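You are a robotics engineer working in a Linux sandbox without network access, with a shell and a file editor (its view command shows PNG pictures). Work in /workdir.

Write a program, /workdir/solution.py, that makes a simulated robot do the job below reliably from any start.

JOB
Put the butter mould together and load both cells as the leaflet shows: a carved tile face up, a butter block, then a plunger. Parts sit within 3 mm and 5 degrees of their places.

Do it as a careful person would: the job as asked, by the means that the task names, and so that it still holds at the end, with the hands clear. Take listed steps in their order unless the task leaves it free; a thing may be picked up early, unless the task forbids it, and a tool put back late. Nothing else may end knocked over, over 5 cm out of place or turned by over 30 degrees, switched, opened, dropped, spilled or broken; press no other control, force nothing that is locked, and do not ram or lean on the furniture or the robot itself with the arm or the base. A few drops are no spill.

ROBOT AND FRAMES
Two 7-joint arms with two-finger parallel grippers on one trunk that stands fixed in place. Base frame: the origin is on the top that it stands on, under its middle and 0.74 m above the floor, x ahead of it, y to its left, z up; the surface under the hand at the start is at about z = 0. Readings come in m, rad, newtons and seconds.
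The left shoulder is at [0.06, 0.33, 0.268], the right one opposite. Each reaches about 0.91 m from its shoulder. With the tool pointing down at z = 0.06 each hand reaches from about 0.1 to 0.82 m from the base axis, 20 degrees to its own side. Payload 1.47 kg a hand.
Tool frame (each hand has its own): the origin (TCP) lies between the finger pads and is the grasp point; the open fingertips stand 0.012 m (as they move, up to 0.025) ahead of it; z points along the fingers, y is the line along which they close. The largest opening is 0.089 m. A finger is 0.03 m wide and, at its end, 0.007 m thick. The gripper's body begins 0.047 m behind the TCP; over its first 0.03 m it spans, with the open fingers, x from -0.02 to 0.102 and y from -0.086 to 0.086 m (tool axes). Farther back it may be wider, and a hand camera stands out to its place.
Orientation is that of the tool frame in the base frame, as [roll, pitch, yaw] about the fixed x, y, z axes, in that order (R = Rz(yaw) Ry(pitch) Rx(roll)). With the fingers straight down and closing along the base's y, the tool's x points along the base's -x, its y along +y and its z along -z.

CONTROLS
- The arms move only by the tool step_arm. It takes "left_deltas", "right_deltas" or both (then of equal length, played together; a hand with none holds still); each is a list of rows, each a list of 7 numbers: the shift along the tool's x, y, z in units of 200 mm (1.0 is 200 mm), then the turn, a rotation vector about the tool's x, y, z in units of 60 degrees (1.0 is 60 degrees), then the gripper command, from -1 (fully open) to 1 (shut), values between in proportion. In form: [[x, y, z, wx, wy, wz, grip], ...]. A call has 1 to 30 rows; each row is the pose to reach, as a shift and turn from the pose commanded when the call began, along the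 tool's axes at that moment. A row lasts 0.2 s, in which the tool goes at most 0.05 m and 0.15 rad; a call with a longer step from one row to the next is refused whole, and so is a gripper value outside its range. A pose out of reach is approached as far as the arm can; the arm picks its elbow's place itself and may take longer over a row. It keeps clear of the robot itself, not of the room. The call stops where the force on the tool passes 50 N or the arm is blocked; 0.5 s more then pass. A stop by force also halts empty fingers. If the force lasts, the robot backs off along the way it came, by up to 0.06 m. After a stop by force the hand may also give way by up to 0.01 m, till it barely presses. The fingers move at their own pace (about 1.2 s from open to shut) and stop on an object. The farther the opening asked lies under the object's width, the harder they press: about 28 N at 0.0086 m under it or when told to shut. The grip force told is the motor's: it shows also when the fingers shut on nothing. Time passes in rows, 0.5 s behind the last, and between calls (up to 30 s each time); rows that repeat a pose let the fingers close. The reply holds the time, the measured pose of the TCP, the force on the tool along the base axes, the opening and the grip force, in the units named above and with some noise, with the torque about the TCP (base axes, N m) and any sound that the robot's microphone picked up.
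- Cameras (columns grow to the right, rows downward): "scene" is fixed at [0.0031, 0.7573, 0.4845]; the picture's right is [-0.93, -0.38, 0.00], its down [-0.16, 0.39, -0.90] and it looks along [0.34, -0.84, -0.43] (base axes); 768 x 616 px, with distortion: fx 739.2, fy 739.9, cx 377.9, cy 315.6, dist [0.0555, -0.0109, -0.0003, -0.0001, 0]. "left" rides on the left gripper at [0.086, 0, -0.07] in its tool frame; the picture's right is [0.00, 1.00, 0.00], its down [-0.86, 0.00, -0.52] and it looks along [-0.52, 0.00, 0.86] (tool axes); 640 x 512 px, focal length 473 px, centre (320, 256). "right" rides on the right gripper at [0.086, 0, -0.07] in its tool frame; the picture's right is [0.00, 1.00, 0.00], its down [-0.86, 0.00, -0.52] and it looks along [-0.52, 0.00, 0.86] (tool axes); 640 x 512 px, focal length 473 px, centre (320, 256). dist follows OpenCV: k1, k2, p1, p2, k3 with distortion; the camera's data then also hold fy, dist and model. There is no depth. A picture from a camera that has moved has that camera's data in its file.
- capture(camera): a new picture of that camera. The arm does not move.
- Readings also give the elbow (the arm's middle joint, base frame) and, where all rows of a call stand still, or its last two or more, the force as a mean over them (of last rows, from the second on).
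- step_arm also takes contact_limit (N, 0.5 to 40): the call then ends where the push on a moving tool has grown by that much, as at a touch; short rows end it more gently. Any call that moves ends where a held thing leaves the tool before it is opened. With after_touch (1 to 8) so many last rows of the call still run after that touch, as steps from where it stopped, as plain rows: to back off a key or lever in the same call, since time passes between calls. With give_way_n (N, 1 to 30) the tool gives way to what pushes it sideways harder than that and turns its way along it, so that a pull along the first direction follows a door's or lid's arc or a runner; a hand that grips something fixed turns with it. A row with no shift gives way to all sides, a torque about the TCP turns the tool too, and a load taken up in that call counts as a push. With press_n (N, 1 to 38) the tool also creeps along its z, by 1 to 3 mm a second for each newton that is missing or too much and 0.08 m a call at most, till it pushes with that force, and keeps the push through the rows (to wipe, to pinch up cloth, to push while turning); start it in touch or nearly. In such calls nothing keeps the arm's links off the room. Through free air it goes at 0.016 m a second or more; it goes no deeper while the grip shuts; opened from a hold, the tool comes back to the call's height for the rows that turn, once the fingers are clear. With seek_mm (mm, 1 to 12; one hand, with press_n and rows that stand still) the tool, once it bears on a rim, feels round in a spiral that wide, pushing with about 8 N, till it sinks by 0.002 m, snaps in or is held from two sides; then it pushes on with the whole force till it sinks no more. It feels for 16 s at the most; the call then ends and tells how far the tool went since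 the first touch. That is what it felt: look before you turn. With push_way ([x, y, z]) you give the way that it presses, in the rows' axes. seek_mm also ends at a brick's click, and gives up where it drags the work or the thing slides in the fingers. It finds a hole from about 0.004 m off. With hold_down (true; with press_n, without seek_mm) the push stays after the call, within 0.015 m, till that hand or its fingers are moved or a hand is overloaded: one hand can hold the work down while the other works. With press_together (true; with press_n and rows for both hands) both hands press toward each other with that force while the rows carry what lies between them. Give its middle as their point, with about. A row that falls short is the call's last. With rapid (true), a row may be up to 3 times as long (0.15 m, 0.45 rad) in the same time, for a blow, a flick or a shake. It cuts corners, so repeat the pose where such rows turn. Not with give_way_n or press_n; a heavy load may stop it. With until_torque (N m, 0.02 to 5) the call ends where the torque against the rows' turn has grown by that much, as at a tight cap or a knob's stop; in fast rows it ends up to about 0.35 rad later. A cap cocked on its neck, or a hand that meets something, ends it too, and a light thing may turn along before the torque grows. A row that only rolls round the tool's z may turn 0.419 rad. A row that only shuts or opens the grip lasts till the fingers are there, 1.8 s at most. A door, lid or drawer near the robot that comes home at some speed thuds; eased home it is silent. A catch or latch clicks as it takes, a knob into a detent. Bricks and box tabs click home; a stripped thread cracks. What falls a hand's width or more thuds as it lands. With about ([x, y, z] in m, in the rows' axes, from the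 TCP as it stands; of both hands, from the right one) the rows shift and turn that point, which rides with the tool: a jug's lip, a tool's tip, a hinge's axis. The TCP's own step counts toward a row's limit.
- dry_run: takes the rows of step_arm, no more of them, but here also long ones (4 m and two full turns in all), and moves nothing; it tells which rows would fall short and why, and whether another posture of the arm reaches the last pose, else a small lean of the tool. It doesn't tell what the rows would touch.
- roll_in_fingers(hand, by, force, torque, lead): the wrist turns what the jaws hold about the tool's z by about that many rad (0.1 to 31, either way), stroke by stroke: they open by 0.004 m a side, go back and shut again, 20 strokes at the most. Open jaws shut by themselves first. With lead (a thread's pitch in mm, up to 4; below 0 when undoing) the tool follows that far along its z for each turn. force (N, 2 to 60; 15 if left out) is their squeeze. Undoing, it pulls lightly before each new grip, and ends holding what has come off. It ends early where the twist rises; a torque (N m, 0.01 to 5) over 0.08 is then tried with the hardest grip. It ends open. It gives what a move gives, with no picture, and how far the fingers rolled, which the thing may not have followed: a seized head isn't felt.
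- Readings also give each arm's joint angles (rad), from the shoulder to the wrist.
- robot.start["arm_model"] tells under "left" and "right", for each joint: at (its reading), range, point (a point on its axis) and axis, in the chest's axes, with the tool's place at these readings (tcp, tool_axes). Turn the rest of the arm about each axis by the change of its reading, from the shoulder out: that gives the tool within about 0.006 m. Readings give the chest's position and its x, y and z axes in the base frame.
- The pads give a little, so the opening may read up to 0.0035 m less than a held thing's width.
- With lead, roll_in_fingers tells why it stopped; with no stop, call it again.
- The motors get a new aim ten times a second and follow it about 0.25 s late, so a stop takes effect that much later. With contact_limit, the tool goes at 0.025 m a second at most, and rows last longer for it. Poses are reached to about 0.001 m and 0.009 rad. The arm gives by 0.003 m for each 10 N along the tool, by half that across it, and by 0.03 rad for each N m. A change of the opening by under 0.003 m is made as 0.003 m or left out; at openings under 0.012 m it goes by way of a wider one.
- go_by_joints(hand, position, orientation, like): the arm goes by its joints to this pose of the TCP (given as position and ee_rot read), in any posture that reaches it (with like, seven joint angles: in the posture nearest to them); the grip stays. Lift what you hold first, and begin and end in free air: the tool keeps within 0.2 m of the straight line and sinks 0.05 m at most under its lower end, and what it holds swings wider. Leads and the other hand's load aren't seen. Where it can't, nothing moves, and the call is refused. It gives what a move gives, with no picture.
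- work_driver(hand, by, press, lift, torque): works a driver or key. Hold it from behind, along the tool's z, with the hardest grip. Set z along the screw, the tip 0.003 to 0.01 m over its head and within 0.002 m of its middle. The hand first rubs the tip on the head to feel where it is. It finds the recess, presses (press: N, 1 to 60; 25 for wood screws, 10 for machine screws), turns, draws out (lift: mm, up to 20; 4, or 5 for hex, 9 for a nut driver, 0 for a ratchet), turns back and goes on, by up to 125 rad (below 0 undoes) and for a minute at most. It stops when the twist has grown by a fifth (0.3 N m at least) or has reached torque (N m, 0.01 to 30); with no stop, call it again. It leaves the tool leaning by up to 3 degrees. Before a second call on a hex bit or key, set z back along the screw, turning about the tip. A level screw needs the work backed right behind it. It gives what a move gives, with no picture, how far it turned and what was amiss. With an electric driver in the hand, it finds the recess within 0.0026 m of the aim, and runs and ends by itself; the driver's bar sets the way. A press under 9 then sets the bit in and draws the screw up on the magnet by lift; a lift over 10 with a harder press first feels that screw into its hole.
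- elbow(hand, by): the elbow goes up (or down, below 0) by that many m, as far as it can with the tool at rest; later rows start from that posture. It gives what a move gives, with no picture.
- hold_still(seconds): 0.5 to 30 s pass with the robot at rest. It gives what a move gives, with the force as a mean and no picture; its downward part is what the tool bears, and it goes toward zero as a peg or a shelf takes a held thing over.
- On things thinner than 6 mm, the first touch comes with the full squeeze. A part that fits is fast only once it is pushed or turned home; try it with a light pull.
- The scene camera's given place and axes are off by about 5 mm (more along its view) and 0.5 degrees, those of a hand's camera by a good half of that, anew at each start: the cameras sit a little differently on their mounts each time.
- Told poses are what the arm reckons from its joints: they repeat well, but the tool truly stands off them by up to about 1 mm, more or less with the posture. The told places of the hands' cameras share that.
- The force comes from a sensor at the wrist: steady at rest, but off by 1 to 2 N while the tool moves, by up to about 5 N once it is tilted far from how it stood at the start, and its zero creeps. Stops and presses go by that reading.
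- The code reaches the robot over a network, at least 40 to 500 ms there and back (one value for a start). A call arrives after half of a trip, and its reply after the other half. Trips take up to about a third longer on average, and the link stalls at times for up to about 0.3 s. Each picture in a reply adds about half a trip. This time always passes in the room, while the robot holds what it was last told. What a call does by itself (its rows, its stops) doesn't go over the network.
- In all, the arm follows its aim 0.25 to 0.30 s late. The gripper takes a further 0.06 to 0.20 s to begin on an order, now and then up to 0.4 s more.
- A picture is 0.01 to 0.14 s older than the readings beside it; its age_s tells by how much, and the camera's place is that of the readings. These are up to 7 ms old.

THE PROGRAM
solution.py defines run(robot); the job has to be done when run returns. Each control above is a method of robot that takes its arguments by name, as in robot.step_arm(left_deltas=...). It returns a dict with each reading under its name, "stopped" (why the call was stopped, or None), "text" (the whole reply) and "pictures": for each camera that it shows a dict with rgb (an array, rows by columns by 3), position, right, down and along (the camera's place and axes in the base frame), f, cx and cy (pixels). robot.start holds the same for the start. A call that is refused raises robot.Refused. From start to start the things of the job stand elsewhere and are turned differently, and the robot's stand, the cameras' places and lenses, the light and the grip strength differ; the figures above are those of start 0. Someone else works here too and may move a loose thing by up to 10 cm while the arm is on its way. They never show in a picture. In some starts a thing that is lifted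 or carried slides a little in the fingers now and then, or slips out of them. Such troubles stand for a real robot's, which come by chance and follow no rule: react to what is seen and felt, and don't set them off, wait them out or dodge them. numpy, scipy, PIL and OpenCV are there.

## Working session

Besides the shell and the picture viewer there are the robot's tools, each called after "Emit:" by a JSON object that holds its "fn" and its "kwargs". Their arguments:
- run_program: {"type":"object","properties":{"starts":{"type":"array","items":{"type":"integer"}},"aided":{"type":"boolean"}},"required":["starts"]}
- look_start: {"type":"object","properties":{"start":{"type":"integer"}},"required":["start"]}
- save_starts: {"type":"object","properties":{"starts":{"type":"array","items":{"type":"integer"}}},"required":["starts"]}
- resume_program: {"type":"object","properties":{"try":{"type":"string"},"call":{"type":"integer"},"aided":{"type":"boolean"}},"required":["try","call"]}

Start 0 reads:
clock: 0.0
left_position: [0.4997, 0.0332, 0.2539]
left_ee_rot: [-3.141, 0.0, 3.142]
left_contact_force: [0.0, 0.0, 0.0]
left_moment: [0.0, 0.0, 0.0]
left_grip_width: 0.0887
left_gripper_force: 0.0
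left_joint angles: [0.227, 0.202, 0.405, 1.733, -0.086, 1.222, -2.489]
left_elbow: [0.1591, 0.2859, 0.5449]
right_position: [0.4599, -0.2857, 0.25]
right_ee_rot: [-3.14, 0.0, 3.14]
right_contact_force: [0.0, 0.0, 0.0]
right_moment: [0.0, 0.0, 0.0]
right_grip_width: 0.0887
right_gripper_force: 0.0
right_joint angles: [1.304, -0.511, -1.019, 2.204, -0.456, 1.255, -2.642]
right_elbow: [0.0719, -0.4569, 0.537]
chest position: [-0.0, 0.0001, 0.2678]
chest axes: [[1.0, 0.0, 0.0], [0.0, 1.0, 0.0], [0.0, 0.0, 1.0]]
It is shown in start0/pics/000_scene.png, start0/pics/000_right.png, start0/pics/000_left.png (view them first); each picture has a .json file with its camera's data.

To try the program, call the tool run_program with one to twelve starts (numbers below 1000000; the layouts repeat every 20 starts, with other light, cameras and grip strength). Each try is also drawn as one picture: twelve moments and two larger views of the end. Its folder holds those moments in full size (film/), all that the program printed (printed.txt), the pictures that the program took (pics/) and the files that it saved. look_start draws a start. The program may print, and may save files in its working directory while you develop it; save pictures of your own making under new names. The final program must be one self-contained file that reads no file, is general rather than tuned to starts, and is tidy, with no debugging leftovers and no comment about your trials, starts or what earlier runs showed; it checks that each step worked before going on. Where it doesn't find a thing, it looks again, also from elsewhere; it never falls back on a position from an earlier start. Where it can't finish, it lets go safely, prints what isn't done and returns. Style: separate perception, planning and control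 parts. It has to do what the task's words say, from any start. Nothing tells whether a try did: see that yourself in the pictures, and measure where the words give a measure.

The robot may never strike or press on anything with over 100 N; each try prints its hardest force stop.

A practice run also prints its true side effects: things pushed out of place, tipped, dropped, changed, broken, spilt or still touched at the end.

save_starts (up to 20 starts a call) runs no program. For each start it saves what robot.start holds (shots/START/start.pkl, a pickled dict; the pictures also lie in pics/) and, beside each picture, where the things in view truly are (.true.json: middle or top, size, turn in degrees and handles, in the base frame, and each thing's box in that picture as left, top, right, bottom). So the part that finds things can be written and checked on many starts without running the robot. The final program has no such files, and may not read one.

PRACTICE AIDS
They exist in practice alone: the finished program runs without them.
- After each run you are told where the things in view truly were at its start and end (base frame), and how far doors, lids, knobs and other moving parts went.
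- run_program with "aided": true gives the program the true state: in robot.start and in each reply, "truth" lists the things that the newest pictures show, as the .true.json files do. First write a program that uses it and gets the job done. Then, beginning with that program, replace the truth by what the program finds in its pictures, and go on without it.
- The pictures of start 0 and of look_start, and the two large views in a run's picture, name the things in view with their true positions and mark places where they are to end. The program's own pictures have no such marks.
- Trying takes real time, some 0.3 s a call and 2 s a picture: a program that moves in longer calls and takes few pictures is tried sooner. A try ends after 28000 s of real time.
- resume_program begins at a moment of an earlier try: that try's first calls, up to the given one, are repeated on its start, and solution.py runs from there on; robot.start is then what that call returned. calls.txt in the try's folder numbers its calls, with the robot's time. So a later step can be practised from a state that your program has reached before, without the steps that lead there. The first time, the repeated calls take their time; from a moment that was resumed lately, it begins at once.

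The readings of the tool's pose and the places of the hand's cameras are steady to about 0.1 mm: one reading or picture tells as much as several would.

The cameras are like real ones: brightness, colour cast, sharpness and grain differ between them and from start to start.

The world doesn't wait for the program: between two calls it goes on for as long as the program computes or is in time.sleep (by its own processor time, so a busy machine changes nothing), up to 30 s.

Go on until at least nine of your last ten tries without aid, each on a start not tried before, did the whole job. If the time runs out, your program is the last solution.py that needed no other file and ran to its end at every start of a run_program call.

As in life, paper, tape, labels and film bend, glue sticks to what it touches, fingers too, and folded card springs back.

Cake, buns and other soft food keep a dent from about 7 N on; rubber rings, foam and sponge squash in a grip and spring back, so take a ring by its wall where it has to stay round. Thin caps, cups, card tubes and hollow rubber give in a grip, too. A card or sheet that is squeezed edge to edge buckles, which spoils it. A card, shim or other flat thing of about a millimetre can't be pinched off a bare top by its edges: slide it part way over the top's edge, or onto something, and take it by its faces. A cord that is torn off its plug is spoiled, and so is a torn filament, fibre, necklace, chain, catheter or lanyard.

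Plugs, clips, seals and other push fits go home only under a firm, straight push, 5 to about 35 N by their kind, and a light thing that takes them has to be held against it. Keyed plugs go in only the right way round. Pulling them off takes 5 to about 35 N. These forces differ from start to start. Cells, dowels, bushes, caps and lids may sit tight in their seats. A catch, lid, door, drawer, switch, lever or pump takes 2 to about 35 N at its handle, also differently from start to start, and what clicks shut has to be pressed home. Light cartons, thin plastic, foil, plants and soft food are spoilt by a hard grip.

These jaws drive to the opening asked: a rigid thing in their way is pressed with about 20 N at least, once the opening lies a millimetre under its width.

```bash
cd /workdir; ls -laR . | head -50; for f in start0/pics/*.json; do echo $f; cat $f; echo; done; nproc; free -g; python3 --version; pip list 2>/dev/null
```

```text
.:
total 16
drwxr-xr-x  4 agent agent 4096 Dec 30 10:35 .
drwxr-xr-x 22 root  root  4096 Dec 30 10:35 ..
drwxr-xr-x  2 agent agent 4096 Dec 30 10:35 pics
drwxr-xr-x  3 agent agent 4096 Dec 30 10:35 start0

./pics:
total 8
drwxr-xr-x 2 agent agent 4096 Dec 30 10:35 .
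drwxr-xr-x 4 agent agent 4096 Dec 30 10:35 ..

./start0:
total 12
drwxr-xr-x 3 agent agent 4096 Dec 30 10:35 .
drwxr-xr-x 4 agent agent 4096 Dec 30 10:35 ..
drwxr-xr-x 2 agent agent 4096 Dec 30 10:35 pics

./start0/pics:
total 1580
drwxr-xr-x 2 agent agent   4096 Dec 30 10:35 .
drwxr-xr-x 3 agent agent   4096 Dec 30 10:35 ..
-rw-r--r-- 1 agent agent    191 Jan  1  1970 000_left.json
-rw-r--r-- 1 agent agent 432739 Jan  1  1970 000_left.png
-rw-r--r-- 1 agent agent    198 Jan  1  1970 000_right.json
-rw-r--r-- 1 agent agent 475845 Jan  1  1970 000_right.png
-rw-r--r-- 1 agent agent    278 Jan  1  1970 000_scene.json
-rw-r--r-- 1 agent agent 682162 Jan  1  1970 000_scene.png
start0/pics/000_left.json
{"position": [0.413, 0.0324, 0.3235], "right": [-0.0, 1.0, 0.001], "down": [0.8556, -0.0005, 0.5177], "along": [0.5177, 0.0009, -0.8556], "f": 473.2, "cx": 320.0, "cy": 256.0, "age_s": 0.028}
start0/pics/000_right.json
{"position": [0.3733, -0.2857, 0.3197], "right": [0.0008, 1.0, -0.0012], "down": [0.8556, -0.0001, 0.5176], "along": [0.5176, -0.0015, -0.8556], "f": 473.2, "cx": 320.0, "cy": 256.0, "age_s": 0.027}
start0/pics/000_scene.json
{"position": [0.0031, 0.7573, 0.4845], "right": [-0.926, -0.3775, 0.0], "down": [-0.1607, 0.3943, -0.9048], "along": [0.3416, -0.8379, -0.4258], "f": 739.2, "cx": 377.9, "cy": 315.6, "fy": 739.9, "dist": [0.0555, -0.0109, -0.0003, -0.0001, 0], "model": "radial", "age_s": 0.096}
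2
               total        used        free      shared  buff/cache   available
Mem:               3           0           3           0           0           3
Swap:              0           0           0
Python 3.13.15
```

View /workdir/start0/pics/000_scene.png

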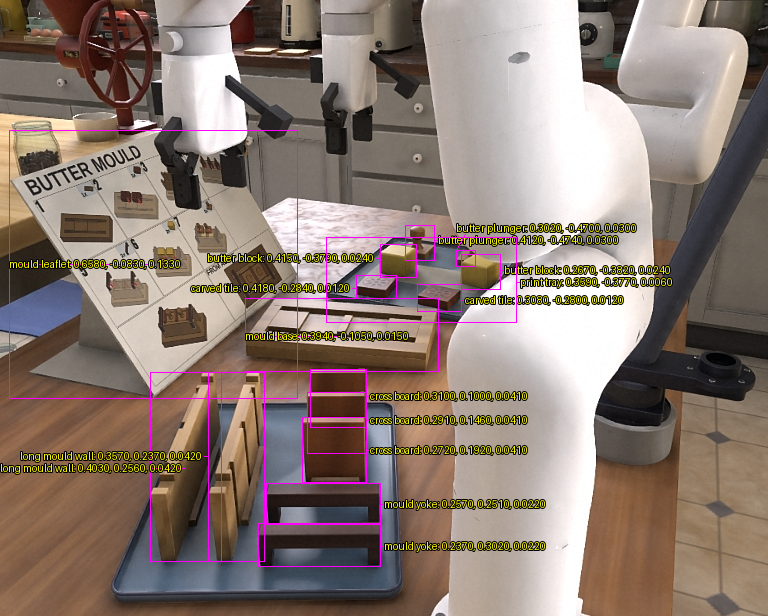

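View /workdir/start0/pics/000_right.png

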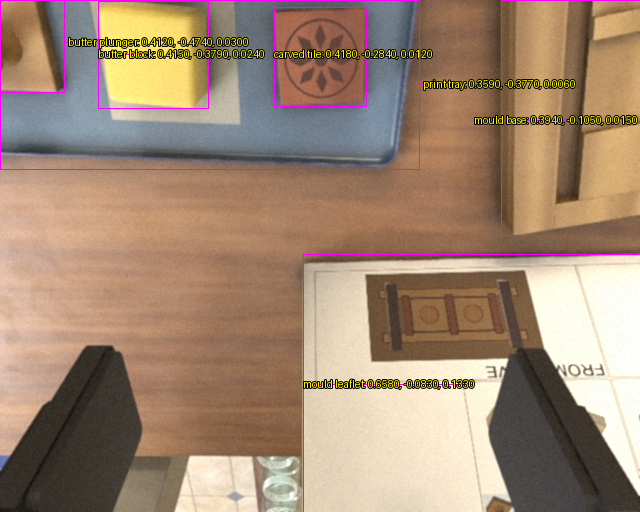

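View /workdir/start0/pics/000_left.png

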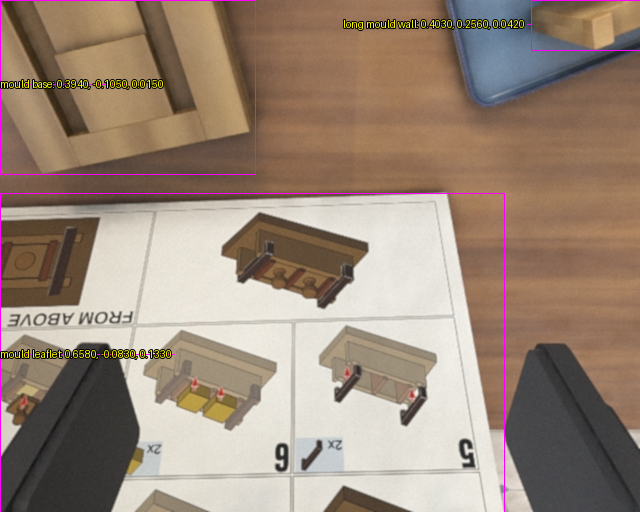

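Emit:
{"fn": "save_starts", "kwargs": {"starts": [0,1,2,3,4,5,6,7,8,9,10,11,12,13,14,15,16,17,18,19]}}

```text
shots/0: start.pkl, pics/000_scene.true.json, pics/000_right.true.json, pics/000_left.true.json
shots/1: start.pkl, pics/000_scene.true.json, pics/000_right.true.json, pics/000_left.true.json
shots/2: start.pkl, pics/000_scene.true.json, pics/000_right.true.json, pics/000_left.true.json
shots/3: start.pkl, pics/000_scene.true.json, pics/000_right.true.json, pics/000_left.true.json
shots/4: start.pkl, pics/000_scene.true.json, pics/000_right.true.json, pics/000_left.true.json
shots/5: start.pkl, pics/000_scene.true.json, pics/000_right.true.json, pics/000_left.true.json
shots/6: start.pkl, pics/000_scene.true.json, pics/000_right.true.json, pics/000_left.true.json
shots/7: start.pkl, pics/000_scene.true.json, pics/000_right.true.json, pics/000_left.true.json
shots/8: start.pkl, pics/000_scene.true.json, pics/000_right.true.json, pics/000_left.true.json
shots/9: start.pkl, pics/000_scene.true.json, pics/000_right.true.json, pics/000_left.true.json
shots/10: start.pkl, pics/000_scene.true.json, pics/000_right.true.json, pics/000_left.true.json
shots/11: start.pkl, pics/000_scene.true.json, pics/000_right.true.json, pics/000_left.true.json
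shots/12: start.pkl, pics/000_scene.true.json, pics/000_right.true.json, pics/000_left.true.json
shots/13: start.pkl, pics/000_scene.true.json, pics/000_right.true.json, pics/000_left.true.json
shots/14: start.pkl, pics/000_scene.true.json, pics/000_right.true.json, pics/000_left.true.json
shots/15: start.pkl, pics/000_scene.true.json, pics/000_right.true.json, pics/000_left.true.json
shots/16: start.pkl, pics/000_scene.true.json, pics/000_right.true.json, pics/000_left.true.json
shots/17: start.pkl, pics/000_scene.true.json, pics/000_right.true.json, pics/000_left.true.json
shots/18: start.pkl, pics/000_scene.true.json, pics/000_right.true.json, pics/000_left.true.json
shots/19: start.pkl, pics/000_scene.true.json, pics/000_right.true.json, pics/000_left.true.json
```

```bash
cd /workdir; python3 -c "
import numpy, scipy, PIL, cv2
print(numpy.__version__, scipy.__version__, PIL.__version__, cv2.__version__)"; python3 -m pip list 2>/dev/null; which gcc g++ cc
```

```text
2.3.5 1.16.1 12.3.0 4.12.0which: no gcc in (/usr/local/sbin:/usr/local/bin:/usr/sbin:/usr/bin:/sbin:/bin)
which: no g++ in (/usr/local/sbin:/usr/local/bin:/usr/sbin:/usr/bin:/sbin:/bin)
which: no cc in (/usr/local/sbin:/usr/local/bin:/usr/sbin:/usr/bin:/sbin:/bin)
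```

```bash
cd /workdir; ls shots/0 shots/0/pics; cat shots/0/pics/000_scene.true.json; echo; python3 -c "
import pickle
d=pickle.load(open('shots/0/start.pkl','rb'))
for k,v in d.items():
    if k=='pictures':
        for c,p in v.items(): print(c,{a:(b if a!='rgb' else b.shape) for a,b in p.items()})
    else: print(k,repr(v))
"
```

```text
shots/0:
pics
start.pkl

shots/0/pics:
000_left.json
000_left.png
000_left.true.json
000_right.json
000_right.png
000_right.true.json
000_scene.json
000_scene.png
000_scene.true.json
{"time_s": 0.0, "things": [{"name": "mould base", "centre": [0.394, -0.105, 0.015], "size": [0.25, 0.14, 0.03], "yaw": 12.0, "tilt": 0, "foot_top_z": [0.0, 0.03], "box": [245, 298, 438, 371]}, {"name": "long mould wall", "centre": [0.403, 0.256, 0.042], "size": [0.21, 0.014, 0.076], "yaw": -68.0, "tilt": 0, "foot_top_z": [0.004, 0.08], "box": [150, 372, 221, 561]}, {"name": "long mould wall", "centre": [0.357, 0.237, 0.042], "size": [0.21, 0.014, 0.076], "yaw": 112.0, "tilt": 0, "foot_top_z": [0.004, 0.08], "box": [208, 372, 264, 561]}, {"name": "cross board", "centre": [0.272, 0.192, 0.041], "size": [0.01, 0.062, 0.074], "yaw": -68.0, "tilt": 0, "foot_top_z": [0.004, 0.078], "box": [302, 417, 366, 482]}, {"name": "cross board", "centre": [0.291, 0.146, 0.041], "size": [0.01, 0.062, 0.074], "yaw": -68.0, "tilt": 0, "foot_top_z": [0.004, 0.078], "box": [307, 392, 366, 453]}, {"name": "cross board", "centre": [0.31, 0.1, 0.041], "size": [0.01, 0.062, 0.074], "yaw": -68.0, "tilt": 0, "foot_top_z": [0.004, 0.078], "box": [310, 369, 366, 427]}, {"name": "mould yoke", "centre": [0.237, 0.302, 0.022], "size": [0.016, 0.107, 0.036], "yaw": -68.0, "tilt": 0, "foot_top_z": [0.004, 0.04], "box": [258, 523, 380, 566]}, {"name": "mould yoke", "centre": [0.257, 0.251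, 0.022], "size": [0.016, 0.107, 0.036], "yaw": -68.0, "tilt": 0, "foot_top_z": [0.004, 0.04], "box": [266, 483, 380, 524]}, {"name": "carved tile", "centre": [0.418, -0.284, 0.012], "size": [0.052, 0.052, 0.016], "yaw": -88.0, "tilt": 0, "foot_top_z": [0.004, 0.02], "box": [356, 275, 396, 298]}, {"name": "butter block", "centre": [0.415, -0.379, 0.024], "size": [0.05, 0.05, 0.04], "yaw": -95.0, "tilt": 0, "foot_top_z": [0.004, 0.044], "box": [380, 244, 416, 277]}, {"name": "butter plunger", "centre": [0.412, -0.474, 0.03], "size": [0.052, 0.052, 0.052], "yaw": -92.0, "tilt": 0, "foot_top_z": [0.004, 0.056], "box": [405, 225, 434, 260]}, {"name": "carved tile", "centre": [0.308, -0.28, 0.012], "size": [0.052, 0.052, 0.016], "yaw": -97.0, "tilt": 0, "foot_top_z": [0.004, 0.02], "box": [417, 284, 461, 311]}, {"name": "butter block", "centre": [0.267, -0.382, 0.024], "size": [0.05, 0.05, 0.04], "yaw": 76.0, "tilt": 0, "foot_top_z": [0.004, 0.044], "box": [461, 254, 500, 289]}, {"name": "butter plunger", "centre": [0.302, -0.47, 0.03], "size": [0.052, 0.052, 0.052], "yaw": -87.0, "tilt": 0, "foot_top_z": [0.004, 0.056], "box": [456, 250, 475, 266]}, {"name": "mould leaflet", "centre": [0.658, -0.083, 0.133], "size": [0.42, 0.193, 0.265], "yaw": -88.0, "tilt": 0, "foot_top_z": [0.0, 0.265], "box": [9, 130, 297, 398]}, {"name": "print tray", "centre": [0.359, -0.377, 0.006], "size": [0.3, 0.25, 0.011], "yaw": -92.0, "tilt": 0, "foot_top_z": [0.0, 0.011], "box": [326, 237, 516, 322]}]}
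stopped None
text 'clock: 0.0\nleft_position: [0.4997, 0.0332, 0.2539]\nleft_ee_rot: [-3.141, 0.0, 3.142]\nleft_contact_force: [0.0, 0.0, 0.0]\nleft_moment: [0.0, 0.0, 0.0]\nleft_grip_width: 0.0887\nleft_gripper_force: 0.0\nleft_joint angles: [0.227, 0.202, 0.405, 1.733, -0.086, 1.222, -2.489]\nleft_elbow: [0.1591, 0.2859, 0.5449]\nright_position: [0.4599, -0.2857, 0.25]\nright_ee_rot: [-3.14, 0.0, 3.14]\nright_contact_force: [0.0, 0.0, 0.0]\nright_moment: [0.0, 0.0, 0.0]\nright_grip_width: 0.0887\nright_gripper_force: 0.0\nright_joint angles: [1.304, -0.511, -1.019, 2.204, -0.456, 1.255, -2.642]\nright_elbow: [0.0719, -0.4569, 0.537]\nchest position: [-0.0, 0.0001, 0.2678]\nchest axes: [[1.0, 0.0, 0.0], [0.0, 1.0, 0.0], [0.0, 0.0, 1.0]]'
clock 0.0
left_position [0.4997, 0.0332, 0.2539]
left_ee_rot [-3.141, 0.0, 3.142]
left_contact_force [0.0, 0.0, 0.0]
left_moment [0.0, 0.0, 0.0]
left_grip_width 0.0887
left_gripper_force 0.0
left_joint angles [0.227, 0.202, 0.405, 1.733, -0.086, 1.222, -2.489]
left_elbow [0.1591, 0.2859, 0.5449]
right_position [0.4599, -0.2857, 0.25]
right_ee_rot [-3.14, 0.0, 3.14]
right_contact_force [0.0, 0.0, 0.0]
right_moment [0.0, 0.0, 0.0]
right_grip_width 0.0887
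right_gripper_force 0.0
right_joint angles [1.304, -0.511, -1.019, 2.204, -0.456, 1.255, -2.642]
right_elbow [0.0719, -0.4569, 0.537]
chest position [-0.0, 0.0001, 0.2678]
chest axes [[1.0, 0.0, 0.0], [0.0, 1.0, 0.0], [0.0, 0.0, 1.0]]
scene {'position': array([0.0031, 0.7573, 0.4845]), 'right': array([-0.926 , -0.3775,  0.    ]), 'down': array([-0.1607,  0.3943, -0.9048]), 'along': array([ 0.3416, -0.8379, -0.4258]), 'f': 739.2, 'cx': 377.9, 'cy': 315.6, 'fy': 739.9, 'dist': array([ 0.0555, -0.0109, -0.0003, -0.0001,  0.    ]), 'model': 'radial', 'age_s': 0.096, 'rgb': (616, 768, 3)}
right {'position': array([ 0.3733, -0.2857,  0.3197]), 'right': array([ 8.0e-04,  1.0e+00, -1.2e-03]), 'down': array([ 8.556e-01, -1.000e-04,  5.176e-01]), 'along': array([ 0.5176, -0.0015, -0.8556]), 'f': 473.2, 'cx': 320.0, 'cy': 256.0, 'age_s': 0.027, 'rgb': (512, 640, 3)}
left {'position': array([0.413 , 0.0324, 0.3235]), 'right': array([-0.   ,  1.   ,  0.001]), 'down': array([ 8.556e-01, -5.000e-04,  5.177e-01]), 'along': array([ 0.5177,  0.0009, -0.8556]), 'f': 473.2, 'cx': 320.0, 'cy': 256.0, 'age_s': 0.028, 'rgb': (512, 640, 3)}
arm_model {'left': {'at': [0.22654, 0.20316, 0.40579, 1.73381, -0.08535, 1.22156, -2.48797], 'range': [[-3.05433, 3.05433], [-2.02458, 2.05949], [-3.05433, 3.05433], [-0.05236, 3.15905], [-3.05433, 3.05433], [-1.65806, 3.10669], [-3.05433, 3.05433]], 'point': [[0.06, 0.33, 0.0], [0.06, 0.33, 0.0], [0.1176, 0.3167, 0.287], [0.159, 0.2859, 0.2773], [0.4394, 0.0793, 0.2328], [0.4394, 0.0793, 0.2328], [0.4998, 0.033, 0.1358]], 'axis': [[0.0, 0.0, -1.0], [0.2246, 0.9744, 0.0], [-0.1966, 0.0453, -0.9794], [0.5831, 0.8085, -0.0796], [-0.7459, 0.5717, 0.3418], [0.6085, 0.7936, 0.0005], [-0.0007, -0.0001, 1.0]], 'slides': [False, False, False, False, False, False, False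], 'tcp': [0.4999, 0.0331, -0.014], 'tool_axes': [[-1.0, 0.0005, -0.0007], [0.0005, 1.0, 0.0001], [0.0007, 0.0001, -1.0]]}, 'right': {'at': [1.30341, -0.51121, -1.01997, 2.20487, -0.45605, 1.25559, -2.6433], 'range': [[-3.05433, 3.05433], [-2.02458, 2.05949], [-3.05433, 3.05433], [-0.05236, 3.15905], [-3.05433, 3.05433], [-1.65806, 3.10669], [-3.05433, 3.05433]], 'point': [[0.06, -0.33, 0.0], [0.06, -0.33, 0.0], [0.0221, -0.4682, 0.2556], [0.0716, -0.4569, 0.269], [0.3931, -0.3214, 0.2289], [0.3931, -0.3214, 0.2289], [0.4599, -0.2854, 0.1319]], 'axis': [[0.0, 0.0, 1.0], [-0.9645, 0.2642, 0.0], [-0.1292, -0.4718, 0.8722], [-0.3085, 0.8551, 0.4168], [0.8358, 0.4528, -0.3104], [-0.477, 0.8789, -0.0021], [0.0006, -0.002, -1.0]], 'slides': [False, False, False, False, False, False, False], 'tcp': [0.46, -0.2857, -0.0179], 'tool_axes': [[-1.0, 0.0011, -0.0006], [0.0011, 1.0, -0.002], [0.0006, -0.002, -1.0]]}}
```

View /workdir/shots/0/pics/000_scene.png

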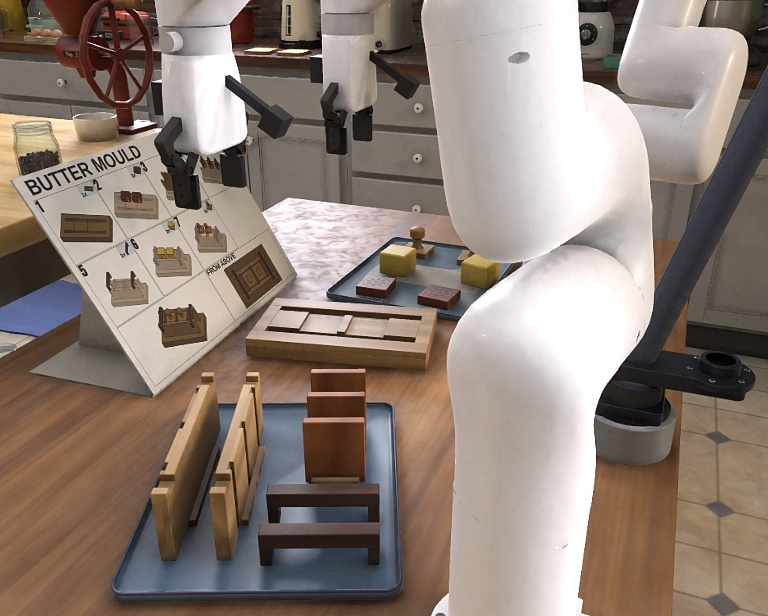

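```bash
cd /workdir; mkdir -p tmp; cat > tmp/mont.py <<'E'
import sys
from PIL import Image, ImageDraw
def montage(files,out,cols=3,scale=1.0,labels=None):
    ims=[Image.open(f).convert('RGB') for f in files]
    w=int(max(i.width for i in ims)*scale);h=int(max(i.height for i in ims)*scale)
    rows=(len(ims)+cols-1)//cols
    M=Image.new('RGB',(w*cols,h*rows))
    for k,i in enumerate(ims):
        i=i.resize((int(i.width*scale),int(i.height*scale)),Image.LANCZOS)
        d=ImageDraw.Draw(i); d.rectangle([0,0,200,12],fill=(0,0,0)); d.text((2,0),labels[k] if labels else files[k][-36:],fill=(255,255,0))
        M.paste(i,((k%cols)*w,(k//cols)*h))
    M.save(out)
if __name__=='__main__':
    montage(sys.argv[4:],sys.argv[1],int(sys.argv[2]),float(sys.argv[3]))
E
python3 tmp/mont.py tmp/m1.png 3 0.75 $(for i in 1 2 3 4 5 6 7 8 9; do echo shots/$i/pics/000_scene.png; done)
python3 tmp/mont.py tmp/m2.png 4 0.62 $(for i in 10 11 12 13 14 15 16 17 18 19; do echo shots/$i/pics/000_scene.png; done)
python3 - <<'E'
import json,pickle
for s in range(20):
    T={}
    for c in ['scene','left','right']:
        for t in json.load(open(f'shots/{s}/pics/000_{c}.true.json'))['things']:
            T[(t['name'],tuple(t['centre']))]=t
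    d=pickle.load(open(f'shots/{s}/start.pkl','rb'))
    print('START',s,d['left_position'],d['right_position'],d['chest position'],d['pictures']['scene']['position'],d['pictures']['left']['f'])
    print('  '+' | '.join(f"{t['name'].split()[-1]} {t['centre'][0]:.3f},{t['centre'][1]:.3f},{t['centre'][2]:.3f} {t['yaw']:.0f}" + (f" T{t['tilt']}" if t['tilt'] else '') for t in T.values()))
    if s<4: print('  ',{t['name']:t['size'] for t in T.values()})
E
```

```text
START 0 [0.4997, 0.0332, 0.2539] [0.4599, -0.2857, 0.25] [-0.0, 0.0001, 0.2678] [0.0031 0.7573 0.4845] 473.2
  base 0.394,-0.105,0.015 12 | wall 0.403,0.256,0.042 -68 | wall 0.357,0.237,0.042 112 | board 0.272,0.192,0.041 -68 | board 0.291,0.146,0.041 -68 | board 0.310,0.100,0.041 -68 | yoke 0.237,0.302,0.022 -68 | yoke 0.257,0.251,0.022 -68 | tile 0.418,-0.284,0.012 -88 | block 0.415,-0.379,0.024 -95 | plunger 0.412,-0.474,0.030 -92 | tile 0.308,-0.280,0.012 -97 | block 0.267,-0.382,0.024 76 | plunger 0.302,-0.470,0.030 -87 | leaflet 0.658,-0.083,0.133 -88 | tray 0.359,-0.377,0.006 -92
   {'mould base': [0.25, 0.14, 0.03], 'long mould wall': [0.21, 0.014, 0.076], 'cross board': [0.01, 0.062, 0.074], 'mould yoke': [0.016, 0.107, 0.036], 'carved tile': [0.052, 0.052, 0.016], 'butter block': [0.05, 0.05, 0.04], 'butter plunger': [0.052, 0.052, 0.052], 'mould leaflet': [0.42, 0.193, 0.265], 'print tray': [0.3, 0.25, 0.011]}
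START 1 [0.3859, 0.2544, 0.2996] [0.3777, -0.1047, 0.3464] [-0.0, -0.0002, 0.2681] [0.123  0.9176 0.5003] 473.2
  base 0.328,0.044,0.015 14 | wall 0.382,0.350,0.042 -79 | wall 0.333,0.341,0.042 101 | board 0.242,0.313,0.041 -79 | board 0.251,0.264,0.041 -79 | board 0.260,0.215,0.041 -79 | yoke 0.228,0.428,0.022 -79 | yoke 0.238,0.374,0.022 -79 | tile 0.359,-0.193,0.012 -89 | block 0.354,-0.288,0.024 -96 | plunger 0.348,-0.383,0.030 -93 | tile 0.219,-0.176,0.012 146 | block 0.214,-0.298,0.024 -130 | plunger 0.238,-0.376,0.030 -88 | tray 0.299,0.334,0.006 -79 | leaflet 0.640,0.059,0.133 -93
   {'mould base': [0.25, 0.14, 0.03], 'long mould wall': [0.21, 0.014, 0.076], 'cross board': [0.01, 0.062, 0.074], 'mould yoke': [0.016, 0.107, 0.036], 'carved tile': [0.052, 0.052, 0.016], 'butter block': [0.05, 0.05, 0.04], 'butter plunger': [0.052, 0.052, 0.052], 'wall tray': [0.3, 0.25, 0.012], 'mould leaflet': [0.42, 0.193, 0.265]}
START 2 [0.3869, 0.0596, 0.3231] [0.334, -0.205, 0.3571] [0.0001, 0.0001, 0.268] [ 0.1072 -1.2911  0.5559] 473.2
  base 0.368,-0.063,0.015 -18 | wall 0.443,0.229,0.042 -89 | wall 0.393,0.229,0.042 91 | board 0.298,0.218,0.041 -89 | board 0.299,0.168,0.041 -89 | board 0.299,0.118,0.041 -89 | yoke 0.305,0.333,0.022 -89 | yoke 0.305,0.278,0.022 -89 | tile 0.415,-0.280,0.012 -85 | block 0.418,-0.375,0.024 -92 | plunger 0.420,-0.470,0.030 -89 | tile 0.305,-0.282,0.012 -94 | block 0.308,-0.377,0.024 -85 | plunger 0.310,-0.472,0.030 -84 | tray 0.358,0.228,0.006 -89 | tray 0.363,-0.376,0.006 -89
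   {'mould base': [0.25, 0.14, 0.03], 'long mould wall': [0.21, 0.014, 0.076], 'cross board': [0.01, 0.062, 0.074], 'mould yoke': [0.016, 0.107, 0.036], 'carved tile': [0.052, 0.052, 0.016], 'butter block': [0.05, 0.05, 0.04], 'butter plunger': [0.052, 0.052, 0.052], 'wall tray': [0.3, 0.25, 0.012], 'print tray': [0.3, 0.25, 0.011]}
START 3 [0.378, 0.1012, 0.2962] [0.4186, -0.3312, 0.3076] [0.0001, 0.0, 0.268] [0.1992 0.7995 0.5208] 473.2
  base 0.330,-0.080,0.015 -164 | wall 0.440,0.211,0.042 -86 | wall 0.390,0.207,0.042 94 | board 0.296,0.190,0.041 -86 | board 0.300,0.140,0.041 -86 | board 0.304,0.090,0.041 -86 | yoke 0.295,0.305,0.022 -86 | yoke 0.300,0.250,0.022 -86 | tile 0.401,-0.292,0.012 -80 | block 0.411,-0.387,0.024 -87 | plunger 0.421,-0.481,0.030 -84 | tile 0.292,-0.304,0.012 -89 | block 0.302,-0.399,0.024 -80 | plunger 0.312,-0.493,0.030 -79 | tray 0.355,0.205,0.006 -86 | tray 0.356,-0.393,0.006 -84
   {'mould base': [0.25, 0.14, 0.03], 'long mould wall': [0.21, 0.014, 0.076], 'cross board': [0.01, 0.062, 0.074], 'mould yoke': [0.016, 0.107, 0.036], 'carved tile': [0.052, 0.052, 0.016], 'butter block': [0.05, 0.05, 0.04], 'butter plunger': [0.052, 0.052, 0.052], 'wall tray': [0.3, 0.25, 0.012], 'print tray': [0.3, 0.25, 0.011]}
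START 4 [0.3775, 0.1043, 0.2927] [0.4106, -0.2138, 0.2974] [0.0, 0.0001, 0.2679] [ 0.1382 -0.8975  0.6377] 473.2
  base 0.356,-0.052,0.015 -12 | wall 0.404,0.271,0.042 -84 | wall 0.354,0.266,0.042 96 | board 0.261,0.246,0.041 -84 | board 0.266,0.196,0.041 -84 | board 0.272,0.146,0.041 -84 | yoke 0.256,0.361,0.022 -84 | yoke 0.262,0.306,0.022 -84 | tile 0.360,-0.292,0.012 -86 | block 0.360,-0.387,0.024 -93 | plunger 0.360,-0.482,0.030 -90 | tile 0.250,-0.292,0.012 -95 | block 0.250,-0.387,0.024 -86 | plunger 0.250,-0.482,0.030 -85 | leaflet 0.651,-0.133,0.133 -89 | tray 0.319,0.262,0.006 -84
START 5 [0.1186, 0.7262, 0.2798] [0.4601, -0.0432, 0.2578] [-0.0, -0.0, 0.268] [ 0.1517 -0.7609  0.5274] 473.2Traceback (most recent call last):
  File "<stdin>", line 9, in <module>
  File "<stdin>", line 9, in <genexpr>
KeyError: 'yaw'
```

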